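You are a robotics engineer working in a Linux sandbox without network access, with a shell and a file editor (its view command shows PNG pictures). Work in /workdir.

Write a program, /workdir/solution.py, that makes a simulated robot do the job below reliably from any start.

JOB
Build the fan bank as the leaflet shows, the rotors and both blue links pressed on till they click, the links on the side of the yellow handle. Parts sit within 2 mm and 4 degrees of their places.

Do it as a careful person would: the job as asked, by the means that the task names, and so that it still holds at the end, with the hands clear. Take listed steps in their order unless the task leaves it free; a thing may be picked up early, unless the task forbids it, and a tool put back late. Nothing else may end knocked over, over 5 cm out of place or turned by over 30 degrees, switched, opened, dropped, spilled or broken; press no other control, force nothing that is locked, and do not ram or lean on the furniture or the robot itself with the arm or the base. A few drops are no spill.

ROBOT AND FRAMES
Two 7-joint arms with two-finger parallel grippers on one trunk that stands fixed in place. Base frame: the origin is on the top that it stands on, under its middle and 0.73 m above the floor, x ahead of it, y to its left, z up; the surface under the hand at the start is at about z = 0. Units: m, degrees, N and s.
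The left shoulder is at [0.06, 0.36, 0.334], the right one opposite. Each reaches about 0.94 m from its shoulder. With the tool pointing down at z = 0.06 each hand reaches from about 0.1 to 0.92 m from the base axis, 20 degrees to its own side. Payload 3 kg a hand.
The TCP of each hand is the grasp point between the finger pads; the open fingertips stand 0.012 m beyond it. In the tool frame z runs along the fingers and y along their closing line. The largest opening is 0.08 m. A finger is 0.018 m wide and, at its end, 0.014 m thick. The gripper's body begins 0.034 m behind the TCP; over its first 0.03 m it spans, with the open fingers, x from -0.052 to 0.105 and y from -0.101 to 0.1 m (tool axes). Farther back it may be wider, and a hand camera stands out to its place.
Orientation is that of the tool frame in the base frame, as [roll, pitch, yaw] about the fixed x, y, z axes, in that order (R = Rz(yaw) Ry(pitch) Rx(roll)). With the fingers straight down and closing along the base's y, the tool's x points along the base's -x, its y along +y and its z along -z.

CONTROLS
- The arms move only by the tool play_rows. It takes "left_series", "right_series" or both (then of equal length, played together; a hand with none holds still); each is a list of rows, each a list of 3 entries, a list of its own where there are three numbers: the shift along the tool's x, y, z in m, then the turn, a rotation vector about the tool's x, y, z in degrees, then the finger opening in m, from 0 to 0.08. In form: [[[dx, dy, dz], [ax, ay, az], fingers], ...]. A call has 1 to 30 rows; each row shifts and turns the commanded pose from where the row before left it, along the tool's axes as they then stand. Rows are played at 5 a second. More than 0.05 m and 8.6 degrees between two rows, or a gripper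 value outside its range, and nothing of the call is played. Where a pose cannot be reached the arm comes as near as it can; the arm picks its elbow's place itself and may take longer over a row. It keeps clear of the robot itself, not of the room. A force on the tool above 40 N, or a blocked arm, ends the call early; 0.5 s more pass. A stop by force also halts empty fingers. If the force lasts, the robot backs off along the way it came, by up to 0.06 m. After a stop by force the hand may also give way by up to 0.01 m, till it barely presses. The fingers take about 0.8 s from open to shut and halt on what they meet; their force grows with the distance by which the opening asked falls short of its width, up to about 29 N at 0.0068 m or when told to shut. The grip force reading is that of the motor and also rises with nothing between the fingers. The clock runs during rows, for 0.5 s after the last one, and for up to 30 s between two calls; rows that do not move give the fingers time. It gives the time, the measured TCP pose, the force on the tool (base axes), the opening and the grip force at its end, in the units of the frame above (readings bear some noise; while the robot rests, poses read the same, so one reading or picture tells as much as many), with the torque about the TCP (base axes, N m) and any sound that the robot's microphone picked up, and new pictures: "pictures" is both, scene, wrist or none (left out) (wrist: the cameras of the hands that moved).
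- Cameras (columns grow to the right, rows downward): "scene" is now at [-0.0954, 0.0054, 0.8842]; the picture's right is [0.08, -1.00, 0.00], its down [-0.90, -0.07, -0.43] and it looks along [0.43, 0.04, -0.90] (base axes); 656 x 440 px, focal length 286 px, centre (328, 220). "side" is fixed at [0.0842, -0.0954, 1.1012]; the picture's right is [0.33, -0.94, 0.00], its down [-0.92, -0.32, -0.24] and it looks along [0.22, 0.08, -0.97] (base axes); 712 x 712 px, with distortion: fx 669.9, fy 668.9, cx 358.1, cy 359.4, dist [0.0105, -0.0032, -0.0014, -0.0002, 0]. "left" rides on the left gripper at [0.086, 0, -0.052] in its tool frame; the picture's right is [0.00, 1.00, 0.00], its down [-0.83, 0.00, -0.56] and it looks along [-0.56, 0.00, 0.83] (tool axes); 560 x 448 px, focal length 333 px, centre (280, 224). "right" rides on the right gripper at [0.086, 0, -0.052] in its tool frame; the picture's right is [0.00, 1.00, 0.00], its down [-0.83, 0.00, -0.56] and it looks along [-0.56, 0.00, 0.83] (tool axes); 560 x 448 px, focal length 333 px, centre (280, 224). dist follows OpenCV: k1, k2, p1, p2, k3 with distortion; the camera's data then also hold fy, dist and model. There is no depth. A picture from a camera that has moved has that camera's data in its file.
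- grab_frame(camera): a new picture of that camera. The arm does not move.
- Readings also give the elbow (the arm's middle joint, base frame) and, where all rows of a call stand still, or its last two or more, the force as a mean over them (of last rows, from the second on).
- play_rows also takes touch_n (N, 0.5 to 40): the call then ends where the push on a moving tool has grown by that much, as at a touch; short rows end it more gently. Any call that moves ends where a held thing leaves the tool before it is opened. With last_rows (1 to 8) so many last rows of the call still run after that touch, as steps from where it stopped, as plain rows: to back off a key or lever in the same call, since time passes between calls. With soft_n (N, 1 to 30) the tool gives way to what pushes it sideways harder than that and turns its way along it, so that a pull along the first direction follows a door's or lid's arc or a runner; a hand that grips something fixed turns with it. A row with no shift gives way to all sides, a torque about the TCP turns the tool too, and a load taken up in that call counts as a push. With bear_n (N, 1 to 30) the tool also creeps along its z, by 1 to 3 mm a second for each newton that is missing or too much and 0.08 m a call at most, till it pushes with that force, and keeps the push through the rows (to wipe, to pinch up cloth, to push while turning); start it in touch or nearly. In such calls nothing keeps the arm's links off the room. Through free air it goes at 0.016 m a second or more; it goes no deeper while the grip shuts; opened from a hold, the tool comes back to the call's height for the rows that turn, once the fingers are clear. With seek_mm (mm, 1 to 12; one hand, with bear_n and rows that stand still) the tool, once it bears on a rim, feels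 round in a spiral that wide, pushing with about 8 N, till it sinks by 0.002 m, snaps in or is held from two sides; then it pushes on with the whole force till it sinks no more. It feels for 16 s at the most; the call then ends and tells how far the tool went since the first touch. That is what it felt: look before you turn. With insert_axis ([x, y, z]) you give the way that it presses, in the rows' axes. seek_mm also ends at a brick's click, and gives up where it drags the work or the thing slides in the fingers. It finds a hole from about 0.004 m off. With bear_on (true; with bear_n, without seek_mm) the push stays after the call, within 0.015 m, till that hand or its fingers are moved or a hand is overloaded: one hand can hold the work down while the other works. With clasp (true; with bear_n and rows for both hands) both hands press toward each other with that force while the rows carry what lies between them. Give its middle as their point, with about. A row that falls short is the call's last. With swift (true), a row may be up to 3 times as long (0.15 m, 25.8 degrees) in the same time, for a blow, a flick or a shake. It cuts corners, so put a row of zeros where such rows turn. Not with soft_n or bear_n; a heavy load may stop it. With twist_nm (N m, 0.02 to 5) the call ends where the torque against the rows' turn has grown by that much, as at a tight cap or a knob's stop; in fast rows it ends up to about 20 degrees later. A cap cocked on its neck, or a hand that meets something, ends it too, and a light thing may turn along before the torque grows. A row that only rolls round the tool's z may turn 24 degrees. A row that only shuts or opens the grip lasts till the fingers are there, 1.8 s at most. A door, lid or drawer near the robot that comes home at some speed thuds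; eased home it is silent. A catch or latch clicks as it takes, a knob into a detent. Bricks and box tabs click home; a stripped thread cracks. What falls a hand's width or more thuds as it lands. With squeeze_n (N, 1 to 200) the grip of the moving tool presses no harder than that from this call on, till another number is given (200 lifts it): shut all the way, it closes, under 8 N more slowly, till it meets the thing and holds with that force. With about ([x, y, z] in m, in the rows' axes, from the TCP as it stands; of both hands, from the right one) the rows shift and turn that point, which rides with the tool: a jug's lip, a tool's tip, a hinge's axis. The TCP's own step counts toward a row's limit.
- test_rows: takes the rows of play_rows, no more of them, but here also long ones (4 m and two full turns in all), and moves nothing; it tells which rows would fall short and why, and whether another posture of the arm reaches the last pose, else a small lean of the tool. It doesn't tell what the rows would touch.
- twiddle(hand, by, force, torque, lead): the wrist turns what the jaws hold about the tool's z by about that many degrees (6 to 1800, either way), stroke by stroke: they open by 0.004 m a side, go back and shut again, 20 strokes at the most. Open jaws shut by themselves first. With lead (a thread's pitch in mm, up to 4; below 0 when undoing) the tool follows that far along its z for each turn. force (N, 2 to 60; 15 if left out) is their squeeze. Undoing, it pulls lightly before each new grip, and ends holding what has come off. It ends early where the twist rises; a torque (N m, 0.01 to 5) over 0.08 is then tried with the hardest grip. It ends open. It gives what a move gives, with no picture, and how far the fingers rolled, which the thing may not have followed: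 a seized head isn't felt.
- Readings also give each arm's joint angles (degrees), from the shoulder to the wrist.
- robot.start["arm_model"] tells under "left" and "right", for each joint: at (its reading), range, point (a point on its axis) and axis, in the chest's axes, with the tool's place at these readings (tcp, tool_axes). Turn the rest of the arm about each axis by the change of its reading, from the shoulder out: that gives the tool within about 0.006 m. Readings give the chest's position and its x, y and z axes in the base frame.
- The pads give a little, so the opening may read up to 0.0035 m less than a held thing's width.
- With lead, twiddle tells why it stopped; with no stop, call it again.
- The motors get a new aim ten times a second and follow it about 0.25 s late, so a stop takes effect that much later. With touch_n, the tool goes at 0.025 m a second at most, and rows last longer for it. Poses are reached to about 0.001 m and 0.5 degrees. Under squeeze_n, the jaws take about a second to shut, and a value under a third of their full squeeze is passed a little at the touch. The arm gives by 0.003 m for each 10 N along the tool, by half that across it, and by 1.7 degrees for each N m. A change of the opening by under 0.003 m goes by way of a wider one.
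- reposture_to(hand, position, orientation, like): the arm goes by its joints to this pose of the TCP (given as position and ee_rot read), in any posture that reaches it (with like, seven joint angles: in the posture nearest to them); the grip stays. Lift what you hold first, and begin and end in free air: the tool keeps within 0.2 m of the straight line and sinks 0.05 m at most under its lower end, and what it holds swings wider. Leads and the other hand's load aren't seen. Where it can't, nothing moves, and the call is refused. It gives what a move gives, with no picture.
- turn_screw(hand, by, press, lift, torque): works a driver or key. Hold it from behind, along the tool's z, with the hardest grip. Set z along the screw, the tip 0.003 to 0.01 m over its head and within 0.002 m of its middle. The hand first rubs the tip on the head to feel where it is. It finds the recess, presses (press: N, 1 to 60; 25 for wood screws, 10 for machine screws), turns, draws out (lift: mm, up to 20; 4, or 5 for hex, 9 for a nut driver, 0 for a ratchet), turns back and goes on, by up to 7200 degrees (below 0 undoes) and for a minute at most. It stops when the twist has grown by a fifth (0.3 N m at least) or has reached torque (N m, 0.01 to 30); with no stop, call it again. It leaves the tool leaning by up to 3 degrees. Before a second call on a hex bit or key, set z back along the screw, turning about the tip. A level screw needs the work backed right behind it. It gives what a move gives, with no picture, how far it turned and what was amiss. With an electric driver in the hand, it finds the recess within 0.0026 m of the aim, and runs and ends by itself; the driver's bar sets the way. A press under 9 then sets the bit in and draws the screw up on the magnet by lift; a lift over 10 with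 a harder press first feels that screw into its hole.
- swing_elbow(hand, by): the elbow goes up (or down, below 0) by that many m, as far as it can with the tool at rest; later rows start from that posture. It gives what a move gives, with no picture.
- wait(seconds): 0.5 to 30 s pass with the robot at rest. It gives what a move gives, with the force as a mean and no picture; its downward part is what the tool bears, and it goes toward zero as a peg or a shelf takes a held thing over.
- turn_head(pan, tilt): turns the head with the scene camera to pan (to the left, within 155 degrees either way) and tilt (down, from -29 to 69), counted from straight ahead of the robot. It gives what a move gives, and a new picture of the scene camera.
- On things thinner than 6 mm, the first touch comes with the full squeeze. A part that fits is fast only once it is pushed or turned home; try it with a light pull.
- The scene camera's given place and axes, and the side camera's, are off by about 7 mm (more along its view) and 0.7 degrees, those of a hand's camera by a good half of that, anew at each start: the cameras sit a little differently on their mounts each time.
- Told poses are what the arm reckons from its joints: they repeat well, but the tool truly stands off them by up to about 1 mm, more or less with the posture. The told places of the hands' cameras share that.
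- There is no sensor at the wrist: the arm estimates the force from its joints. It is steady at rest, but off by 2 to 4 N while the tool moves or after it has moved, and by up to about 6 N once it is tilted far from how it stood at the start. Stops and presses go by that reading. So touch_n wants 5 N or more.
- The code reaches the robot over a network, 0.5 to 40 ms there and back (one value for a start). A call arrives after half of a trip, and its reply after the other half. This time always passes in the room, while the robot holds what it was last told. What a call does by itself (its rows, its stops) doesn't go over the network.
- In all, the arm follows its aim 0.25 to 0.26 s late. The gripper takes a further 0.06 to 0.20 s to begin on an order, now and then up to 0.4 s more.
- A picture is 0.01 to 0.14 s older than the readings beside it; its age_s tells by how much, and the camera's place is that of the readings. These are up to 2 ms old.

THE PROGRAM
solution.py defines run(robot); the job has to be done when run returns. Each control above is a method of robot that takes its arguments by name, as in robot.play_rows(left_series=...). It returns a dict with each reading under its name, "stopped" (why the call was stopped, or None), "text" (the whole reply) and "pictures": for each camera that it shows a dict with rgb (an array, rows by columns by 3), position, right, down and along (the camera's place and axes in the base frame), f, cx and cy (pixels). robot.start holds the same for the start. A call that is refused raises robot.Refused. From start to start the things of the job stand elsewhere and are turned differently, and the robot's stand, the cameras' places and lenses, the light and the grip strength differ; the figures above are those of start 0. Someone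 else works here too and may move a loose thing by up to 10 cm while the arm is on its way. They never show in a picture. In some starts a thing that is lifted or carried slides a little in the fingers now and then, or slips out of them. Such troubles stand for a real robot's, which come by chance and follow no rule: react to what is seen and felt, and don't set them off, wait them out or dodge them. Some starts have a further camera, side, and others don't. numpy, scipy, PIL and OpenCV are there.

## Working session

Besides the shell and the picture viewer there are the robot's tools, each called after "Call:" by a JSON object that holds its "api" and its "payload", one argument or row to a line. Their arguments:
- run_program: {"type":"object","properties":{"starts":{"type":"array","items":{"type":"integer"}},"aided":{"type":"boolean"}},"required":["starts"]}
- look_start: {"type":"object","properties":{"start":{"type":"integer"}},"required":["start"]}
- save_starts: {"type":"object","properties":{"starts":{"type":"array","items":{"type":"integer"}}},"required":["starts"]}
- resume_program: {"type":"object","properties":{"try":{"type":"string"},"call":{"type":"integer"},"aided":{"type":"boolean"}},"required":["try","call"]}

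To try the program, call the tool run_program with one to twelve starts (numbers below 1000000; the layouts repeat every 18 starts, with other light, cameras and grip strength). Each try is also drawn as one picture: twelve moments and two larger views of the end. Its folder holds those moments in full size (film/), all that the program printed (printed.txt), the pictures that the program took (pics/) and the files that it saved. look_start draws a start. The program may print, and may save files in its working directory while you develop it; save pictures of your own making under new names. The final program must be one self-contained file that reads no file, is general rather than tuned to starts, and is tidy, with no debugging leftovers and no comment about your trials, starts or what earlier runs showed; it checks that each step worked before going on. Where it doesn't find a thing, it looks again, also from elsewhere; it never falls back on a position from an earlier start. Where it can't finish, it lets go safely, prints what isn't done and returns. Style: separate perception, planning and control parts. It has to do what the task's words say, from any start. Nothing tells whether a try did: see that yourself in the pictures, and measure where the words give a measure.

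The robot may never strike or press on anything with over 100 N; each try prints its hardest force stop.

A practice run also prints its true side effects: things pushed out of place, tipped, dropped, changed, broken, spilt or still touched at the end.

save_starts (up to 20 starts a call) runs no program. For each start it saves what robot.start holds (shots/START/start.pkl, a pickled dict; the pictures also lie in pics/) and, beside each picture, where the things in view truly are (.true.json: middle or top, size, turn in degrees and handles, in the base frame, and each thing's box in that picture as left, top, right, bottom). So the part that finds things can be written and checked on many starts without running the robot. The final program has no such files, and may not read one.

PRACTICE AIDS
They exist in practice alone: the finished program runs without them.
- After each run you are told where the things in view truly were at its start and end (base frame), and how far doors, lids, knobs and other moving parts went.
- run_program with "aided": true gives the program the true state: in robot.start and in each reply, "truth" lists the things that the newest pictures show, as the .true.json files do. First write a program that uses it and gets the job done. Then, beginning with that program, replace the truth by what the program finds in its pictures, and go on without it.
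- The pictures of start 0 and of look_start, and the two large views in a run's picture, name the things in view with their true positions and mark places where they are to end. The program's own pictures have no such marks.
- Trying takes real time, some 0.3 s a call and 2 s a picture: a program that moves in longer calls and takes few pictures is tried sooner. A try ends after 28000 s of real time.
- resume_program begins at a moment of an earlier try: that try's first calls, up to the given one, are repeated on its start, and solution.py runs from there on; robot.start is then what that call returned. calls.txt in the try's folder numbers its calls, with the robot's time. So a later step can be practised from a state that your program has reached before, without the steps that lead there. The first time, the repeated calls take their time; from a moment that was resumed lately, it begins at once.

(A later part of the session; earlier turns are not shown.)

```bash
cd /workdir; for s in 609 611 612; do echo == $s; grep -n -E "SPOIL|PLAN link|LOCATE|grasp False|did not get|no way|slipped|not where|DRAG|sink.*left [2-9]\.[0-9] |confirm" runs/024_start$s/log.txt | grep -v -E "F7 left [3-6]\.[0-9] F" | cut -c1-200 | sed -n 1,48p; done
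```

```text
== 609
129:[324 372s] SPOIL head False inf
130:[324 372s] SPOIL end True 4.4
142:[361 436s] PLAN link [ 313.  -302.1   27. ] [81.6 90.  35.8] left cost 1.6 lean 0 open 31 spot [ 44  52  33  85 -33  52 -50]
152:[395 471s]     sink to 32.0 F7 left 2.0 F [-0.4 -0.5  2.1]
154:[400 476s] SPOIL head True 5.9
164:[440 549s]     sink to 26.4 F7 left 2.3 F [ 2.2 -0.6  1.4]
166:[445 555s] PLAN link [ 385.  -301.3   27. ] [-180.    -0.   -44.8] left cost 2.5 lean 27 open 37 spot [47 50 16 85 23 43 85]
178:[486 627s] PLAN link [ 375.7 -299.3   18.6] [90.   0.  43.8] right cost 2.5 lean 44 open 37 stand [ -3  13  -2 146  33  62  16]
192:[534 680s] SPOIL corner True 2.3
197:[552 714s]     grasp False 16.1 8.6
198:the fingers did not get hold of the link
201:[564 732s]   v91 LOCATE [ 464.9 -209.7   21.9] [ -1.9  -2.1 -90.3] 0.83   TRUE [ 465. -209.   25.] y90.0 t0
202:[564 732s] SPOIL corner True 2.2
207:[582 769s]     grasp False 16.1 8.8
208:the fingers did not get hold of the link
211:[594 784s]   v96 LOCATE [ 465.1 -209.9   21.9] [ -0.6   0.  -89.8] 0.95   TRUE [ 465. -209.   25.] y90.0 t0
212:[594 784s] SPOIL corner True 2.4
224:[634 844s]   v103 LOCATE [ 310.7 -304.6   24. ] [ 1.1 46.9  0.6] 0.85   TRUE [ 313. -305.   26.] y0.0 t47
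225:[634 844s] PLAN link [ 310.7 -304.6   24. ] [ 1.1 46.9  0.6] left cost 2.5 lean 0 open 20 spot [ 31  62  52  83 -53  61 -85]
226:[641 862s]   v104 confirm link [ 310.9 -304.8   24. ] [ 0.8 47.   0.6] d[ 0.1 -0.1 -0. ] [-0.2  0.1  0.2] 0.93   TRUE [ 313. -305.   26.] y0.0 t47
228:[644 864s]   v105 confirm link [ 310.8 -304.6   24. ] [ 0.3 46.9  0.5] d[-0.1  0.2  0. ] [-0.4 -0.1  0.4] 0.87   TRUE [ 313. -305.   26.] y0.0 t47
237:[676 894s] PLAN link [ 310.8 -304.5   21. ] [-0.1 -0.  43.8] left cost 0.7 lean 9 open 37 seat [ 51  55  25  75 -18  64  31]
250:[714 930s]     sink to 54.2 F14 left 7.2 F [-1.7  1.3  3.1]
251:[715 932s]     sink to 51.8 F22 left 9.6 F [ 0.3 -0.8  1. ]
257:[722 939s] PLAN link [ 480.7 -326.9   18.5] [90.  -0.  66.1] right cost 2.7 lean 45 open 37 stand [ -4  29   1 118  15  76  12]
265:the link slipped out of the fingers
268:[764 989s]   v122 LOCATE [ 477.2 -272.2   18.3] [87.3  0.3 92.5] 0.89   TRUE [ 480. -272.   19.] y93.0 t90
269:[764 989s] PLAN link [ 477.1 -272.1   18.5] [90.  -0.  92.5] right cost 3.2 lean 0 open 37 spot [  9  11   2 149  -1  19  10]
281:[801 1035s] PLAN link [ 381.  -304.1   18.5] [ 90.   -0.  135.1] left cost 1.4 lean 45 open 37 stand [36 53 26 86 36 44 70]
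294:[838 1075s]     sink to 35.3 F7 left 2.0 F [-1.6  0.3  3.3]
296:[846 1086s] PLAN link [ 465.4 -259.4   22. ] [ -0.   -0.  -90.5] left cost 0.6 lean 0 open 37 seat [53 52  5 76 -5 52 59]
348:[913 1155s]     sink to 43.9 F14 left 7.6 F [-0.2 -0.3 -0.3]
361:[934 1176s]     sink to 44.1 F14 left 7.6 F [-0.3 -0.9  0.3]
362:[935 1178s]     sink to 41.7 F22 left 9.9 F [-0.3 -1.5  0. ]
374:[952 1195s]     sink to 44.3 F14 left 7.4 F [ 0.2 -0.1 -0.8]
375:[953 1196s]     sink to 41.9 F22 left 9.7 F [-0.1 -1.2  0.3]
381:[959 1202s] PLAN link [258.   32.6  47. ] [-0.   0.  90.2] left cost 0.4 lean 9 open 37 seat [ 40   6  17 155  16  25  43]
389:[977 1224s]     sink to 55.2 F14 left 6.9 F [ 0.8 -0.6 -0.7]
390:[978 1226s]     sink to 52.8 F22 left 9.3 F [ 0.4 -1.4 -0.5]
396:[984 1232s] PLAN link [258.2 -61.3  47. ] [ 0.1 -0.  90. ] left cost 0.4 lean 10 open 37 seat [ 53  16  10 140  13  29  51]
== 611
118:the rotor slipped out of the fingers
139:[350 404s] SPOIL head True 4.9
149:[387 473s]     sink to 26.1 F7 left 2.9 F [-0.5  1.5  4.4]
151:[393 479s] PLAN link [ 315.2 -400.5   27. ] [-179.9   -0.   -44.6] left cost 2.2 lean 28 open 37 spot [65 61  3 64 31 49 93]
163:[430 532s] SPOIL end True 5.3
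170:there is no way to set the link down
172:there is no way to set the link down
174:there is no way to set the link down
179:[463 596s]     sink to 26.3 F7 left 2.2 F [-0.6 -1.5  1.8]
181:[470 606s] PLAN link [ 408.2 -351.    18.5] [  90.     0.  -137.3] left cost 2.7 lean 45 open 37 stand [ 74  54 -19  85 -74   0 -84]
193:[512 651s]     sink to 35.8 F7 left 2.0 F [-1.7  4.3  5.4]
195:[520 662s] SPOIL corner True 1.8
200:[538 693s]     grasp False 15.9 9.1
201:the fingers did not get hold of the link
204:[550 709s]   v93 LOCATE [ 464.7 -359.8   21.8] [ 0.2  0.4 89.7] 0.96   TRUE [ 465. -360.   25.] y90.0 t0
205:[550 709s] SPOIL corner True 1.6
210:[563 735s]     grasp False 15.9 7.9
211:the fingers did not get hold of the link
214:[575 751s]   v98 LOCATE [ 464.7 -359.7   22.1] [ -0.   -1.5 -90.5] 0.94   TRUE [ 465. -360.   25.] y90.0 t0
215:[575 751s] SPOIL corner True 1.1
220:[590 776s]     grasp False 15.9 7.5
221:the fingers did not get hold of the link
224:[602 792s]   v103 LOCATE [ 464.4 -359.9   21.9] [ 0.1  0.2 89.8] 0.95   TRUE [ 464. -360.   25.] y90.0 t0
225:[602 792s] SPOIL corner True 2.3
230:[621 834s]     grasp False 15.9 8.0
231:the fingers did not get hold of the link
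234:[636 858s]   v108 LOCATE [ 464.3 -360.1   21.9] [ 0.3  1.6 89.4] 0.91   TRUE [ 464. -360.   25.] y90.0 t0
235:[636 858s] SPOIL corner True 2.5
240:[652 893s]     grasp False 15.9 10.5
241:the fingers did not get hold of the link
244:[665 910s]   v113 LOCATE [ 374.4 -398.8   17.8] [ -86.2   -1.1 -135.1] 0.93   TRUE [ 376. -401.   19.] y45.0 t90
245:[665 910s] PLAN link [ 374.3 -398.6   18.5] [90.  -0.  45.1] right cost 2.1 lean 45 open 37 stand [-13  15  -5 142  22  67  10]
260:[706 959s] SPOIL corner True 3.2
272:[747 1022s]   v126 LOCATE [ 381.9 -405.    23.9] [   0.8  -47.4 -179.8] 0.88   TRUE [ 384. -405.   26.] y-180.0 t47
273:[747 1022s] PLAN link [ 381.9 -405.    23.9] [   0.8  -47.4 -179.8] right cost 3.5 lean 0 open 20 spot [  -7   -1    0  169    0   12 -189]
274:[754 1042s]   v127 confirm link [ 382.3 -404.8   23.9] [  1.2 -47.5 179.8] d[ 0.4  0.1 -0.1] [-0.3  0.1 -0.1] 0.86   TRUE [ 384. -405.   26.] y-180.0 t47
276:[759 1046s]   v128 confirm link [ 382.4 -404.9   23.8] [  1.1 -47.8 179.8] d[ 0.1 -0.1 -0.1] [ 0.   0.3 -0. ] 0.83   TRUE [ 384. -405.   26.] y-180.0 t47
281:the link slipped out of the fingers
284:[782 1074s]   v132 LOCATE [ 385.2 -392.2   18.3] [-90.1  -1.1 -78.8] 0.90   TRUE [ 388. -392.   19.] y102.0 t90
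285:[782 1074s] PLAN link [ 385.2 -392.2   18.5] [ 90.   -0.  101.4] right cost 3.3 lean 11 open 37 spot [ -1   2  -3 160  -7  30 -10]
297:[820 1128s]   v139 LOCATE [ 380.1 -404.4   18.5] [ 89.   -1.3 135. ] 0.87   TRUE [ 382. -402.   19.] y135.0 t90
298:[820 1128s] PLAN link [ 380.1 -404.5   18.5] [ 90.   -0.  134.9] left cost 1.4 lean 45 open 37 stand [56 71  7 48 45 59 79]
310:[856 1170s]     sink to 35.1 F7 left 2.1 F [-2.5  3.4  4.8]
312:[864 1182s] PLAN link [ 464.  -309.7   22. ] [-0.   0.  90.1] left cost 0.9 lean 0 open 37 seat [59 62  0 57  0 61 59]
331:[918 1243s]   v153 LOCATE [ 464.5 -359.9   21.5] [  0.4  -0.2 -90.1] 0.95   TRUE [ 464. -360.   25.] y90.0 t0
332:[918 1243s] PLAN link [ 464.5 -359.7   22. ] [-0.  0. 90.] right cost 0.4 lean 12 open 37 spot [  2  10  -2 147   1  35  -1]
342:[945 1273s]     sink to 32.1 F7 left 2.1 F [-0.6  0.3  6.5]
344:[953 1283s]   v160 LOCATE [ 390.9 -403.9   17.9] [88.8  0.3 89.8] 0.85   TRUE [ 394. -404.   19.] y90.0 t90
== 612
59:the housing is not where it was seen
133:[336 387s] SPOIL head True 6.0
140:there is no way to set the link down
142:there is no way to set the link down
144:there is no way to set the link down
149:[371 449s]     sink to 26.2 F7 left 2.5 F [0.2 0.3 5.2]
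151:[382 465s] SPOIL end True 5.2
161:[424 536s]     sink to 31.7 F7 left 2.1 F [-0.2  1.   6.5]
163:[429 542s] PLAN link [ 384.6 -304.6   27. ] [141.8  90.   51.2] left cost 2.5 lean 17 open 31 spot [56 60  8 61  9 69 56]
175:[470 600s] PLAN link [ 374.7 -300.7   18.5] [ 90.    0.  -46.1] left cost 2.6 lean 0 open 37 spot [ 56  51  11  78 -11  51 -65]
187:[515 657s] PLAN link [ 378.9 -305.    18.5] [ 90.   0. 135.] left cost 0.8 lean 45 open 37 stand [36 53 26 86 36 44 70]
201:[554 696s] SPOIL corner True 1.6
206:[573 727s]     grasp False 16.0 5.1
207:the fingers did not get hold of the link
210:[585 745s]   v96 LOCATE [ 463.8 -260.4   21.7] [ 2.1  1.8 90.1] 0.89   TRUE [ 464. -260.   25.] y91.0 t0
211:[585 745s] SPOIL corner True 1.2
216:[600 770s]     grasp False 16.2 8.6
217:the fingers did not get hold of the link
220:[613 787s]   v101 LOCATE [ 464.2 -260.3   21.1] [ 2.   0.1 90.4] 0.92   TRUE [ 464. -260.   25.] y91.0 t0
221:[613 787s] SPOIL corner True 2.2
226:[629 823s]     grasp False 16.0 5.1
227:the fingers did not get hold of the link
230:[642 840s]   v106 LOCATE [ 464.2 -260.2   21.2] [ 1.8 -3.2 90.9] 0.85   TRUE [ 464. -260.   25.] y91.0 t0
231:[642 840s] SPOIL corner True 1.5
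236:[657 867s]     grasp False 16.0 5.2
237:the fingers did not get hold of the link
240:[669 884s]   v111 LOCATE [ 464.2 -260.7   22. ] [ -0.1  -2.6 -90.2] 0.87   TRUE [ 464. -260.   25.] y91.0 t0
241:[669 884s] SPOIL corner True 2.4
246:[688 926s]     grasp False 16.0 6.8
247:the fingers did not get hold of the link
250:[701 940s]   v116 LOCATE [ 392.  -204.5   18.4] [  91.6   -0.7 -148. ] 0.95   TRUE [ 390. -202.   19.] y-148.0 t90
251:[701 940s] PLAN link [ 392.  -204.5   18.5] [  90.    -0.  -147.9] left cost 2.4 lean 0 open 37 spot [ 52  37   8 104  -7  39   6]
263:[740 989s] PLAN link [ 378.9 -355.4   18.5] [ 90.    0.  134.5] left cost 0.7 lean 45 open 37 stand [46 60 18 70 39 50 73]
275:[771 1018s]     sink to 35.0 F7 left 2.2 F [-0.5  1.   4.4]
277:[779 1028s] SPOIL corner True 2.4
282:[796 1061s]     grasp False 16.0 4.0
283:the fingers did not get hold of the link
286:[810 1081s]   v133 LOCATE [ 464.9 -210.7   20.6] [ -2.3   1.4 -89.4] 0.80   TRUE [ 465. -211.   25.] y90.0 t0
287:[810 1081s] SPOIL corner True 2.3
299:[848 1136s] PLAN link [ 313.  -304.2   21. ] [ -0.  -0. 179.] left cost 0.7 lean 0 open 37 seat [ 45  51  30  85 -30  52  -6]
301:the link is not where it was seen
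304:[862 1153s]   v143 LOCATE [ 309.3 -303.9   24. ] [ 0.  47.3 -0.5] 0.90   TRUE [ 312. -304.   26.] y-180.0 t47
305:[862 1153s] PLAN link [ 309.3 -303.9   24. ] [ 0.  47.3 -0.5] left cost 2.5 lean 0 open 20 spot [ 31  62  52  84 -53  61 -86]
306:[869 1169s]   v144 confirm link [ 309.6 -304.1   23.9] [ 0.1 47.3 -0.4] d[ 0.3 -0.2 -0. ] [ 0.1  0.  -0. ] 0.91   TRUE [ 312. -304.   26.] y-180.0 t47
308:[874 1173s]   v145 confirm link [ 309.7 -304.1   23.9] [ 0.6 47.7  0.2] d[ 0.2 -0.  -0.1] [0.4 0.4 0.2] 0.74   TRUE [ 312. -304.   26.] y-180.0 t47
317:[908 1206s]   v150 LOCATE [ 307.9 -304.9   21.4] [  0.2   0.7 179.1] 0.91   TRUE [ 308. -305.   24.] y0.0 t0
318:[908 1206s] PLAN link [ 307.7 -304.8   21. ] [  0.   -0.  178.7] left cost 0.6 lean 0 open 37 seat [ 40  54  38  85 -38  54  -2]
337:[956 1257s]   v158 LOCATE [ 463.9 -258.9   22.9] [ -2.1   4.9 -90. ] 0.78   TRUE [ 464. -260.   25.] y91.0 t0
```

```bash
cd /workdir && sed -n 237,256p runs/024_start609/log.txt | cut -c1-200; grep -n -E "heard|MISS" runs/024_start609/log.txt; echo; grep -h -E "F14|F22" runs/01[4-9]*/log.txt runs/02[123]*/log.txt | wc -l;  grep -n -B8 -A14 "stopped 3 mm" runs/024_start613/log.txt | cut -c1-200; grep -n -B6 -A3 "is not where" runs/024_start608/log.txt runs/024_start612/log.txt | cut -c1-210
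```

```text
[676 894s] PLAN link [ 310.8 -304.5   21. ] [-0.1 -0.  43.8] left cost 0.7 lean 9 open 37 seat [ 51  55  25  75 -18  64  31]
[680 899s]   v110 measure link [ 311.3 -304.2   21. ] [ 0.  -0.  43.5] d[ 0.5  0.3 -0. ] [ 0.1  0.1 -0.4] 0.90   TRUE [ 311. -304.   24.] y-136.0 t0
[684 903s]     sink to 50.9 F7 left 0.6 F [-0.4 -1.  -0.1]
[685 903s]   v111 follow link [ 311.1 -304.6   21. ] [ 0.1  0.  44.2] d[-0.2 -0.4 -0. ] [0.  0.  0.8] 0.82   TRUE [ 311. -304.   24.] y-136.0 t0
[689 907s]     sink to 36.9 F7 left -1.0 F [ 0.1 -1.1 -0.6]
[690 909s]     grasp True 25.5 10.4
[692 910s]   v112 hold d[-0.1 -0.1 -0.2] [0.2 0.5 0.3] 0.90
[702 918s]   v113 hold d[-0.1 -0.1 -0.1] [-0.1 -0.2  0.3] 0.98
[702 918s]   v113 carrier d[ 0.1  0.7 -0.4] [-0.   0.4 -0.1] 0.77
[706 922s]     sink to 72.1 F7 left -0.4 F [-0.2 -0.3 -1.3]
[708 922s]   v114 hold d[-0.1  0.  -0. ] [-0.1 -0.4  0. ] 0.93
[708 922s]   v114 carrier d[ 0.2 -0.  -0.3] [-0.  0. -0.] 0.73
[713 928s]     sink to 56.3 F7 left 5.1 F [-0.7  1.3  3.2]
[714 930s]     sink to 54.2 F14 left 7.2 F [-1.7  1.3  3.1]
[715 932s]     sink to 51.8 F22 left 9.6 F [ 0.3 -0.8  1. ]
[715 932s]     pressed link left -0.0 d[ 0.6 -0.4 -0. ] [ 0.2  0.1 -0.3]
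[718 934s]   v115 carrier d[-0.3  0.2  0.3] [-0.   0.1 -0.1] 0.74
[718 934s]   v115 measure link [258.6 -62.   47. ] [ 0.   0.  89.7] d[-0.1 -0.4 -0.1] [ 0.1 -0.5 -0. ] 0.84   TRUE [259. -62.  50.] y-90.0 t0
[718 934s]   SEATED link 0
[722 939s] v116 stock L(480,-326,18/t90)
86:[238 279s]    ! play_rows heard: snap
104:[275 319s]    ! play_rows heard: snap
122:[316 363s]    ! play_rows heard: snap
308:[884 1123s]    ! play_rows heard: snap
314:[888 1126s] MISS 1 3
388:[977 1224s]    ! play_rows heard: pop
402:[1000 1248s]    ! play_rows heard: snap

9
64-[192 235s]   v35 hold d[ 0.1 -0.1 -0.1] [-0.1 -0.   0.1] 0.74
65-[192 235s]   v35 carrier d[ 1.4 -0.3  0.1] [ 0.  -0.3  0.5] 0.79
66-[196 239s]     sink to 53.3 F7 left 0.2 F [ 0.3 -0.8  0.1]
67-[197 239s]   v36 hold d[0.1 0.1 0.4] [0.2 0.2 0. ] 0.78
68-[197 239s]   v36 carrier d[ 0.3  0.  -0.5] [0.  0.2 0.3] 0.81
69-[202 245s]     sink to 33.1 F7 left 7.9 F [1.1 0.9 3. ]
70-[203 247s]     sink to 31.0 F14 left 10.0 F [1.1 0.1 0.2]
71-[204 248s]     sink to 28.6 F22 left 12.3 F [ 0.   0.1 -0.3]
72:the housing stopped 3 mm over its seat
73-[206 250s]   v37 hold d[0.7 0.3 2.7] [ 0.9 -0.2  0.9] 0.84
74-[209 255s]   v38 hold d[-0.   0.   0.1] [ 0.   0.1 -0. ] 0.83
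75-[209 255s]   v38 carrier d[-0.7 -0.2  0.1] [ 0.  -0.2 -0.6] 0.80
76-[213 259s]     sink to 56.6 F7 left 0.4 F [ 1.5  1.3 -1.3]
77-[214 259s]   v39 hold d[ 0.   0.1 -0. ] [-0. -0. -0.] 0.83
78-[214 259s]   v39 carrier d[ 0.6  0.1 -0.2] [0.  0.  0.3] 0.81
79-[219 266s]     sink to 36.3 F7 left 4.6 F [ 2.2 -0.4  2.7]
80-[219 266s]     pressed housing left -0.5 d[-0.1  0.4 -0.5] [-0.3 -0.3 -0.1]
81-[222 268s]   v40 carrier d[-1.   0.2 -0. ] [-0.1  0.1 -0.5] 0.87
82-[222 268s]   v40 measure housing [250.6 -71.1  46.7] [ 0. -0.  0.] d[-0.1  0.  -0.1] [ 0.1  0.1 -0. ] 0.84   TRUE [250. -71.  35.] y0.0 t0
83-[222 268s]   SEATED housing 2
84-[222 268s] PLAN rotor [ 230.6 -389.7   34. ] [ 0. -0. -0.] left cost 2.8 lean 27 open 45 seat [ 51  79  50  44 -23  78  77]
85-[233 286s]   v41 measure rotor [ 230.2 -389.8   33.9] [-0.   0.1 -0. ] d[-0.4 -0.1 -0.1] [-0.   0.1 -0. ] 0.88   TRUE [ 230. -390.   24.] y-90.0 t0
86-[237 291s]     sink to 52.2 F7 left -0.4 F [0.4 0.7 1.3]
runs/024_start608/log.txt-70-[201 238s]     pressed housing left -0.2 d[ 0.1  0.3 -0.2] [-0.1  0.1 -0.3]
runs/024_start608/log.txt-71-[204 240s]   v37 carrier d[-0.2  0.1  0. ] [-0.   0.1  0.1] 0.90
runs/024_start608/log.txt-72-[204 240s]   v37 measure housing [300.  -20.3  46.8] [ 0.   0.3 -0.4] d[ 0.1  0.1 -0.1] [ 0.  -0.1 -0. ] 0.91   TRUE [300. -21.  35.] y90.0 t0
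runs/024_start608/log.txt-73-[204 240s]   SEATED housing 2
runs/024_start608/log.txt-74-[204 240s] PLAN rotor [ 278.9 -339.8   34. ] [ 0. -0. -0.] left cost 1.4 lean -9 open 45 seat [ 32  64  53  84 -50  51 -25]
runs/024_start608/log.txt-75-[214 258s]   v38 measure rotor None None 0.20 
runs/024_start608/log.txt:76:the rotor is not where it was seen
runs/024_start608/log.txt-77-[217 261s] v39 stock R(278,-461,33/t0) L(494,-365,21/t0) R(405,-450,33/t0) R(255,-357,33/t0) L(357,-366,18/t90)
runs/024_start608/log.txt-78-[217 261s] PLAN rotor [ 255.7 -357.2   34. ] [ 0. -0. -0.] left cost 1.4 lean 19 open 45 seat [ 40  73  55  64 -36  70  84]
runs/024_start608/log.txt-79-[221 268s]   v40 measure rotor [ 255.4 -357.4   33.9] [-0.  0. -0.] d[-0.3 -0.2 -0.1] [-0.  0.  0.] 0.91   TRUE [ 256. -357.   24.] y-92.0 t0
--
runs/024_start608/log.txt-203-[574 776s]     sink to 36.8 F7 left -0.1 F [ 0.7 -1.  -2.8]
runs/024_start608/log.txt-204-[575 776s]   v93 hold d[ 0.   0.  -0.1] [-0.1  0.4 -0. ] 0.97
runs/024_start608/log.txt-205-[576 777s]     sink to 31.3 F7 left 0.8 F [ 0.  -1.1  0.7]
runs/024_start608/log.txt-206-[581 783s] v94 stock L(493,-371,18/t90) L(383,-404,26/t179)
runs/024_start608/log.txt-207-[581 783s] PLAN link [ 383.8 -404.9   27. ] [-180.     0.    -0.4] right cost 3.1 lean -27 open 37 spot [101  44 -73 165  48  23  70]
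runs/024_start608/log.txt-208-[591 812s]   v95 measure link None None 0.13 
runs/024_start608/log.txt:209:the link is not where it was seen
runs/024_start608/log.txt-210-[598 822s] v96 stock L(381,-406,21/t0) L(492,-373,18/t90)
runs/024_start608/log.txt-211-[601 826s] v97 stock L(382,-404,21/t0) L(492,-371,18/t89)
runs/024_start608/log.txt-212-[604 830s]   v98 LOCATE [ 493.  -371.6   19.1] [ 88.1   0.6 100.1] 0.87   TRUE [ 496. -371.   19.] y100.0 t90
--
runs/024_start612/log.txt-53-[169 200s]     pressed housing left -0.7 d[-0.4  0.4 -0.7] [-0.3 -0.2  0.4]
runs/024_start612/log.txt-54-[172 202s]   v31 carrier d[-0.1  0.2 -0.2] [-0.2 -0.2  0.1] 0.82
runs/024_start612/log.txt-55-[172 202s]   v31 measure housing [300.9 -15.3  46.8] [-0. -0.  0.] d[ 0.   0.2 -0.2] [-0.1 -0.3  0.1] 0.89   TRUE [300. -15.  35.] y0.0 t0
runs/024_start612/log.txt-56-[172 202s]   SEATED housing 1
runs/024_start612/log.txt-57-[172 202s] PLAN housing [350.8 383.7  39. ] [ -0.   0. -11.] right cost 0.8 lean -9 open 37 seat [ 54  62  23  65 -23  48  -1]
runs/024_start612/log.txt-58-[176 209s]   v32 measure housing None None 0.06 
runs/024_start612/log.txt:59:the housing is not where it was seen
runs/024_start612/log.txt-60-[180 214s] v33 stock R(405,-350,33/t0) L(440,-423,18/t89) R(279,-239,33/t0) R(278,-359,33/t0) L(388,-201,26/t179) H(318,332,38/t0)
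runs/024_start612/log.txt-61-[180 214s] PLAN housing [318. 333.  39.] [ 0.  -0.  81.6] right cost 0.7 lean 0 open 37 seat [ 42  60  40  75 -40  59   7]
runs/024_start612/log.txt-62-[185 221s]   v34 measure housing [318.1 333.1  38.3] [-0.1  0.1 81.7] d[ 0.1  0.2 -0.7] [-0.2 -0.1  0.1] 0.88   TRUE [317. 334.  27.] y-98.0 t0
--
runs/024_start612/log.txt-295-[838 1127s]     sink to 36.1 F7 left -0.3 F [ 1.1 -1.2  0.7]
runs/024_start612/log.txt-296-[839 1127s]   v138 hold d[ 0. -0. -0.] [-0.  -0.6 -0.1] 0.96
runs/024_start612/log.txt-297-[843 1130s]     sink to 30.5 F7 left 1.5 F [ 0.8 -1.7  5.6]
runs/024_start612/log.txt-298-[848 1136s] v139 stock L(464,-261,21/t0) L(312,-304,21/t0)
runs/024_start612/log.txt-299-[848 1136s] PLAN link [ 313.  -304.2   21. ] [ -0.  -0. 179.] left cost 0.7 lean 0 open 37 seat [ 45  51  30  85 -30  52  -6]
runs/024_start612/log.txt-300-[853 1142s]   v140 measure link None None 0.42 
runs/024_start612/log.txt:301:the link is not where it was seen
runs/024_start612/log.txt-302-[856 1145s] v141 stock L(311,-304,21/t0) L(464,-260,21/t0)
runs/024_start612/log.txt-303-[859 1150s] v142 stock L(464,-260,21/t0) L(313,-303,14/t0)
runs/024_start612/log.txt-304-[862 1153s]   v143 LOCATE [ 309.3 -303.9   24. ] [ 0.  47.3 -0.5] 0.90   TRUE [ 312. -304.   26.] y-180.0 t47
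```

```bash
cd /workdir && ls dev && wc -l dev/p*.py && cat dev/p8_job.py
```

```text
attitudes.py
base.py
cals.pkl
d_link.py
d_rest.py
dbg.py
e1.py
e2.py
e3.py
e4.py
e5.py
e6.py
e7.py
e8.py
e9.py
env.py
geo.py
kin.py
mont.py
mount0.pkl
p1_base.py
p2_parts.py
p3_edges.py
p4_find.py
p5_arm.py
p6_plan.py
p7_control.py
p8_job.py
skew.py
stress.py
stress2.py
sub.py
t_acc.py
t_att.py
t_balls.py
t_cal.py
t_car.py
t_col.py
t_dim.py
t_dim2.py
t_dim3.py
t_f1.py
t_f2.py
t_far.py
t_gap.py
t_hold.py
t_kin.py
t_lay.py
t_leaf.py
t_link.py
t_m.py
t_mast.py
t_plan.py
t_reg.py
t_route.py
t_slip.py
t_stand.py
t_two.py
t_wedge.py
t_x.py
t_x2.py
tools.py
   219 dev/p1_base.py
   184 dev/p2_parts.py
   265 dev/p3_edges.py
   396 dev/p4_find.py
   117 dev/p5_arm.py
   499 dev/p6_plan.py
   184 dev/p7_control.py
   433 dev/p8_job.py
  2297 total
# ======================================================================================
# Control: looking over the bench
# ======================================================================================

START_HEIGHT = 0.42
UNSEEN = Box((200, 1500), (-1500, 1500), (-500, 320))      # where things may stand before they have been seen
HEAD_TURNS = ((0, 62), (-20, 62), (20, 62), (0, 50))

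# The tool's yaws and leans to choose from and the distance, for each look at the pins.
PIN_LOOKS = (((0,), (25,), 0.23), ((-60, -75, -90, -105), (0, 12), 0.2), ((150, 165, 180, 195, 210), (0, 12), 0.2),
             ((60, 75, 90, 105), (0, 12), 0.2), ((0,), (0,), 0.19),
             ((-30, -45), (12, 25), 0.21), ((30, 45), (12, 25), 0.21))

# Points in the board's frame over which the table is searched, in mm.
SEARCH_POINTS = ((80, -300), (-120, -300), (-30, 0), (-120, 300), (80, 300), (0, 480), (-270, 150), (-270, -150),
                 (0, -480), (100, 0), (260, 350), (260, -350), (-280, 450), (-280, -450))


class Unfinished(Exception):
    """The job cannot go on."""


class Station:
    """Both arms at the bench: one works while the other is parked."""

    def __init__(self, robot):
        self.rig = Rig(robot)
        self.arms = left, right = Arm(self.rig, "left"), Arm(self.rig, "right")
        left.planner, right.planner = Planner(left.chain, right.chain), Planner(right.chain, left.chain)
        self.arm, self.bench = right, None

    def biases(self, change=0.3):
        return {arm: change * (arm is not self.arm) for arm in self.arms}

    def use(self, arm):
        if arm is not self.arm:
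            self.arm.travel(PARKED)
            self.arm = arm
        return arm

    def prepare(self):
        """Find the bench, calibrate both hand cameras on the carrier's pins and find the parts."""
        for arm in self.arms:
            arm.glide(arm.pose.raised(START_HEIGHT - arm.height), stride=0.03)
        for arm, other in (self.arms, self.arms[::-1]):
            arm.planner.set_room([UNSEEN], other.joints)
            arm.travel(PARKED)
        self.find_bench()
        for arm, y in zip(self.arms[::-1], (-0.3, 0.3)):
            self.calibrate(self.use(arm))
            self.look_over(self.bench.board((-0.02, y, 0)), 0.42)
        self.look_over(self.bench.board((0.02, 0, 0)), 0.38)

    def find_bench(self):
        for pan, tilt in HEAD_TURNS:
            self.bench = find_bench(View(self.rig.picture("scene")))
            if self.bench:
                return self.note_room()
            self.rig.call("turn_head", pan=pan, tilt=tilt)
        raise Unfinished("the work board and the leaflet are not to be seen")

    def note_room(self):
        for arm in self.arms:
            arm.planner.set_room(self.bench.large_things())

    def calibrate(self, arm):
        bench, sightings = self.bench, []
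        for yaws, leans, distance in PIN_LOOKS:
            options = [(*arm.planner.outlook(bench.carrier((0, y, 0)), distance, arm.hand, arm.joints, yaws, leans), y)
                       for y in (0, -0.05, 0.05)]
            cost, q, _ = min(options, key=lambda option: option[0] + 3 * abs(option[2]))
            if cost < 1.3 and len(sightings) < 5:
                try:
                    arm.travel(q)
                except Trouble as trouble:
                    print(trouble)
                view = arm.look()
                pose = find_pins(view, bench.carrier)
                sightings += [(view, pose)] if pose else []
        if len(sightings) < 2:
            raise Unfinished("the carrier's pins are not to be seen")
        correction, carrier = calibrate(sightings, bench.carrier)
        arm.mount = arm.mount @ correction
        bench.note_carrier(carrier)
        bench.board = bench.carrier @ CARRIER_ON_BOARD.inv()
        self.note_room()

    def view_of(self, point, distance, leans=(17, 34), yaws=ALL_ROUND):
        """A picture of the point from about that distance, by the arm that gets there best."""
        yaws = np.array(yaws) + self.arm.planner.random.uniform(-15, 15)
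        options = [(*arm.planner.outlook(point, distance, arm.hand, arm.joints, yaws, leans), arm, bias)
                   for arm, bias in self.biases(0.6).items()]
        _, q, arm, _ = min(options, key=lambda option: option[0] + option[3])
        if q is not None:
            try:
                self.use(arm).travel(q)
            except Trouble as trouble:
                print(trouble)
        return self.arm.look()

    def look_over(self, point, distance, kinds=KINDS):
        take_stock(self.view_of(point, distance), self.bench, kinds)

    def search(self, kind):
        """Look over the table, stretch by stretch, till a loose part of that kind turns up."""
        for distance, point in itertools.product((0.33, 0.24), SEARCH_POINTS):
            self.look_over(self.bench.board(np.array([*point, 0]) * MM), distance, [kind])
            if self.bench.loose_of(kind):
                return
        raise Unfinished(f"no loose {kind.name} is to be found")


# ======================================================================================
# Control: the job
# ======================================================================================

MOST_MOVES, MOST_TROUBLES = 50, 20
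NEAR = 3.5 * MM                  # how far over first contact the last look is taken
WEAK_HOLD = 3.5 * MM             # a part that has slid so far in the fingers may tip at a touch
WIDE_DOUBT, NARROW_DOUBT = spread(3, 1, 0.3, 0.7), spread(0.6, 0.4, 0.1, 0.2)

# For each look for the carrier: how far a loaded hand draws back toward its camera's side and rises, in m, and by
# how many degrees it leans to lift the camera.
STEPS_BACK = ((0.07, 0.02, 30), (0.1, 0.02, 0), (0.0, 0.12, 0), (0.1, 0.1, 20), (-0.08, 0.1, 0))

# The place along the carrier and the distance, in m, for each look at the fitted parts.
CHECK_LOOKS = ((0, 0.22), (-0.06, 0.17), (0.06, 0.17))


class Job(Station):
    """Fits the parts in the leaflet's order, one move at a time."""

    def __init__(self, robot):
        super().__init__(robot)
        self.failed = []             # tool poses at which a grip did not work
        self.clicks_before = 0       # the count of clicks before the present part was taken

    def work(self):
        self.prepare()
        troubles = 0
        for _ in range(MOST_MOVES):
            kind = next((kind for kind in KINDS if self.bench.open_seats(kind)), None)
            if kind is None and self.inspect():
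                return
            try:
                if kind:
                    self.move(self.next_part(kind))
            except Trouble as trouble:
                print(trouble)
                troubles += 1
                if troubles == MOST_TROUBLES:
                    break
                self.recover(trouble.place)
        raise Unfinished("too many moves went wrong")

    def next_part(self, kind):
        """The loose part of that kind to go on with."""
        bench = self.bench
        if not bench.loose_of(kind):
            self.search(kind)
        part = min(bench.loose_of(kind), key=lambda part: urgency(bench, part, self.arm.pose, self.failed))
        return self.examine(part.pose.p) if kind is LINK else part

    def examine(self, point):
        """The link at about that point as seen from near and, unless it lies plainly, from a second side."""
        bench, view = self.bench, self.view_of(point, 0.15, leans=(34, 25, 17))
        take_stock(view, bench, [LINK])
        near = [link for link in bench.loose_of(LINK) if np.linalg.norm(link.pose.p - point) < 0.04]
        link = min(near, key=lambda link: np.linalg.norm(link.pose.p - point), default=None)
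        if link is None or troubles_with(link, self.failed) or not lies_plainly(view, link, bench):
            point = link.pose.p if link else point
            aside = self.view_of(point, 0.15, leans=(8, 0), yaws=self.arm.pose.yaw + np.arange(-120, 121, 30))
            pose = locate_link([view, aside], bench, point)
            if pose and (link is None or link.shift_to(pose) > 2.5 * MM):
                bench.loose = [other for other in bench.loose if other is not link] + [Part(LINK, pose, wedged=True)]
                link = bench.loose[-1]
        if link is None:
            raise Trouble("the link is not where it was seen", point)
        return link

    def move(self, part):
        """Take a part and bring it to its goal or, failing that, back to where it lay for a new grip."""
        plan = self.approach(part)
        if plan.goals[0].place == "aside":
            return self.drag(part, plan.grip, plan.goals[0])
        self.clicks_before = self.rig.clicks
        self.take(part, plan.grip)
        if part.kind.clicks and self.bench.has_started(part):
            return self.release(self.drive_home(part, plan.goals), plan.grip)
        goals, hold = plan.goals, self.arm.load.pose
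        for attempt in range(5):
            if attempt == 3:
                self.failed.append(part.pose @ plan.grip.tool)
            if attempt == 3 or (attempt and hold.gap_to(self.arm.load.pose)[0] > WEAK_HOLD):
                goals = [Goal("spot", part.pose, Pose(), 0.0)]
            try:
                goal = self.put(goals, plan.grip)
            except Trouble as trouble:
                if self.arm.load is None:
                    raise
                print(trouble)
            else:
                return self.release(goal, plan.grip)
        raise Trouble(f"the {part.kind.name} has nowhere to go")

    def approach(self, part):
        """Hover over a part, planning anew while it is found to lie otherwise than thought."""
        for _ in range(4):
            plan = plan_move(self.biases(), self.bench, part, self.failed)
            if not plan:
                self.failed.append(part.pose)
                raise Trouble(f"there is no way to take the {part.kind.name}", part.pose.p)
            arm = self.use(plan.arm)
            arm.set_fingers(plan.grip.opening)
            arm.travel(plan.posture)
            if self.remeasure(part, plan.grip, measure) < 5 * MM:
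                return plan
        raise Trouble(f"the {part.kind.name} does not keep its place")

    def remeasure(self, part, grip, gauge):
        """Bring a part's pose up to date with a new picture; tells by how much it has changed."""
        view, gauge = self.arm.look(), confirm if part.wedged else gauge
        pose = part.pose if is_hidden(view, part, self.bench) else gauge(view, part, self.bench)
        if pose is None:
            self.bench.loose.remove(part)
            self.failed.append(part.pose @ grip.tool)
            raise Trouble(f"the {part.kind.name} is not where it was seen", part.pose.p)
        change, part.pose = part.shift_to(pose), pose
        return change

    def drag(self, part, grip, goal):
        """Set the shut fingers on a part and draw it along to the goal."""
        arm, low = self.arm, part.pose @ grip.tool
        self.failed.append(low)
        arm.settle(arm.hand.hover(low))
        arm.sink(low.p[2] + 2 * NEAR, stride=5 * MM)
        arm.sink(low.p[2] - 2 * NEAR, stride=1.5 * MM)
        arm.glide(arm.pose.shifted(goal.pose.p - part.pose.p - MM * Z), stride=3 * MM, touch_n=2 * TOUCH)
        arm.rise()
        arm.set_fingers(part.kind.opening)
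        part.pose = part.pose.shifted((arm.pose.p - low.p) * [1, 1, 0])

    def take(self, part, grip):
        arm = self.arm
        low = part.pose @ grip.tool
        over = part.pose(part.kind.points())[:, 2].max() - low(finger_points(grip.opening))[:, 2].min() + NEAR
        arm.settle(arm.hand.hover(low))
        blocked = arm.sink(low.p[2] + over, stride=5 * MM) > 2 * MM
        if not blocked:
            if self.remeasure(part, grip, follow) > 5 * MM:
                self.failed.append(low)
                raise Trouble(f"the {part.kind.name} has moved")
            low = part.pose @ grip.tool
            arm.settle(low.raised(over))
            blocked = arm.sink(low.p[2]) > 2 * MM
        if blocked or not arm.grasp(part, grip):
            self.failed.append(low)
            arm.set_fingers(grip.opening)
            raise Trouble(f"the fingers did not get hold of the {part.kind.name}")
        self.bench.loose.remove(part)
        arm.relief = Relief(self.bench) if part.kind is LINK else None

    def drive_home(self, part, goals):
        """Set a held part straight in the seat in which it stands already and press it home; gives that goal."""
        arm, goal = self.arm, min(goals, key=lambda goal: goal.pose.gap_to(part.pose)[1])
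        tool = arm.load.pose.inv()
        arm.tighten()
        arm.glide(Pose((arm.pose @ arm.load.pose).p, goal.pose.R) @ tool, stride=MM)
        self.press(goal.pose @ tool, part.kind)
        return goal

    def put(self, goals, grip):
        """Bring the load to the best of the goals and set it down there; gives that goal."""
        arm, load = self.arm, self.arm.load
        goal = self.carry(goals, grip)
        low, over = goal.pose @ load.pose.inv(), goal.entry + NEAR
        arm.settle(arm.hand.hover(low))
        early = arm.sink(low.p[2] + over, stride=5 * MM)
        if early > 2 * MM:
            if goal.place == "spot" and early < 10 * MM:
                return goal
            raise Trouble(f"something is in the way of the {load.kind.name}")
        if goal.place == "seat":
            arm.tighten()
        self.sight(goal, NARROW_DOUBT)
        low = goal.pose @ load.pose.inv()
        arm.settle(low.raised(over))
        if goal.place == "seat":
            self.press(low, load.kind)
        elif arm.sink(low.p[2] - 2 * MM, stride=1.5 * MM) > 5 * MM and goal.place == "stand":
            raise Trouble("the link did not go into the stand")
        return goal

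    def carry(self, goals, grip):
        """Lift the load, choose a goal for it as it is held, hover over that goal and measure it."""
        arm, bench = self.arm, self.bench
        arm.rise()
        self.look_past_load()
        for goal in goals:
            if goal.place == "seat":
                goal.frame = bench.carrier
        held = Grip(arm.load.pose.inv(), grip.width, grip.opening, 0.0)
        _, goal, q = choose_goal(arm.planner, bench, arm.load, held, goals, arm.joints)
        if goal is None:
            raise Trouble(f"there is no way to set the {arm.load.kind.name} down")
        for q in way_in(arm.planner, goal, q, arm.hand, arm.pose.p):
            arm.travel(q)
        if not self.sight(goal, WIDE_DOUBT) and goal.place == "seat":
            planned, goal.frame = goal.frame, self.seek_carrier()
            if planned.gap_to(goal.frame)[0] > 8 * MM:
                raise Trouble("the carrier has moved")
            arm.travel(q)
        return goal

    def look_past_load(self):
        """Measure how the load is held; gives the same picture, with the load as a thing in the way."""
        arm, load = self.arm, self.arm.load
        view = arm.look()
        hold = measure_hold(view.blocked_by(blockers_of(*self.bench.fitted_parts())), arm.pose, load)
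        load.pose = hold or load.pose
        return view.blocked_by(blockers_of(Part(load.kind, arm.pose @ load.pose)))

    def sight(self, goal, doubt):
        """Measure the load and its goal in one picture; tells whether the goal was seen."""
        view, frame = self.look_past_load(), None
        if goal.place == "seat":
            frame = measure_carrier(view, self.bench.fitted, goal.frame, doubt)
            self.bench.note_carrier(frame or goal.frame)
        elif goal.place == "stand":
            frame = measure_stand(view, goal.frame, doubt)
        goal.frame = frame or goal.frame
        return frame is not None

    def seek_carrier(self):
        """Draw the hand back till the carrier shows beside its load; gives the carrier's pose."""
        arm, bench, hover = self.arm, self.bench, self.arm.pose
        for back, up, lean in STEPS_BACK:
            tool = (hover @ Pose(R=turn(Y, lean))).shifted(back * unit(hover.R[:, 0] * [1, 1, 0]) + up * Z)
            _, q = arm.planner.perch(arm.hand.hover(tool), arm.hand, arm.joints)
            if q is not None:
                arm.travel(q)
                carrier = find_carrier(self.look_past_load(), bench.fitted, bench.carrier)
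                if carrier:
                    bench.note_carrier(carrier)
                    return carrier
        raise Trouble("the carrier is not to be seen")

    def press(self, low, kind):
        """Push the load down to the tool pose low, harder each time, till it is home."""
        arm = self.arm
        for force in (TOUCH, 14.0, 22.0):
            arm.sink(low.p[2] - 3 * MM - GIVE * force, force, stride=1.5 * MM)
            left = arm.height - low.p[2]
            if self.rig.clicks > self.clicks_before if kind.clicks else left < 1.5 * MM:
                return
            if left > 0.6 * kind.entry:
                break
        if left > 1.0 * MM:
            raise Trouble(f"the {kind.name} stopped {left / MM:.0f} mm over its seat")

    def release(self, goal, grip):
        """Let the load go, rise and see whether it stays at its goal."""
        arm, bench = self.arm, self.bench
        part = Part(arm.load.kind, arm.pose @ arm.load.pose)
        key = part.kind, goal.index
        arm.let_go(grip.opening)
        arm.rise()
        if goal.place != "seat":
            bench.loose.append(part)
        elif is_seated(arm.look(), bench, *key, goal.frame) or not self.unconfirmed([key]):
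            bench.fitted.append(key)
            bench.loose = [other for other in bench.loose if bench.open_seats(other.kind)]
        else:
            bench.loose.append(part)
            raise Trouble(f"the {part.kind.name} does not sit right", part.pose.p)

    def unconfirmed(self, keys):
        """Those of the seats in which no part is seen to sit, after looks from up to three places."""
        bench = self.bench
        for y, distance in CHECK_LOOKS:
            if keys:
                view = self.view_of(bench.carrier((0, y, 0.028)), distance, leans=(34, 17))
                carrier = find_carrier(view, bench.fitted, bench.carrier) or bench.carrier
                bench.note_carrier(carrier)
                keys = [key for key in keys if not is_seated(view, bench, *key, carrier)]
        return keys

    def inspect(self):
        """See whether all is still in its seat and no click is missing; what is in doubt counts as loose again."""
        bench = self.bench
        doubtful = self.unconfirmed([key for key in bench.fitted if key[0] is not FILTER])
        clicking = [key for key in bench.fitted if key[0].clicks]
        if self.rig.clicks < len(clicking):
            doubtful, self.rig.clicks = doubtful + clicking, len(clicking)
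        if doubtful:
            bench.fitted = [key for key in bench.fitted if key not in doubtful]
            self.look_over(bench.carrier.p, 0.3)
        return not doubtful

    def recover(self, place):
        """Empty the hand gently, lift it and look at the stretch of table where the trouble was."""
        place = self.arm.pose.p if place is None else place
        self.empty_hand()
        self.look_over(place * [1, 1, 0], 0.3)

    def empty_hand(self):
        arm = self.arm
        with contextlib.suppress(Trouble):
            if arm.load:
                arm.sink(0.0, stride=5 * MM)
        arm.let_go(min(arm.opening or arm.width + 0.01, 0.08))
        arm.rise()

    def finish(self):
        """Leave both hands empty and parked, and tell what is not done."""
        if self.bench:
            self.empty_hand()
            with contextlib.suppress(Trouble):
                self.arm.travel(PARKED)
        for kind in KINDS:
            missing = len(self.bench.open_seats(kind) if self.bench else kind.seats)
            if missing:
                print(f"Not done: {missing} of {len(kind.seats)} {kind.name} not fitted.")


def run(robot):
    job = Job(robot)
    try:
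        job.work()
        print("The fan bank is built.")
    except Exception as reason:
        print(f"Stopping: {reason}.")
    job.finish()
```

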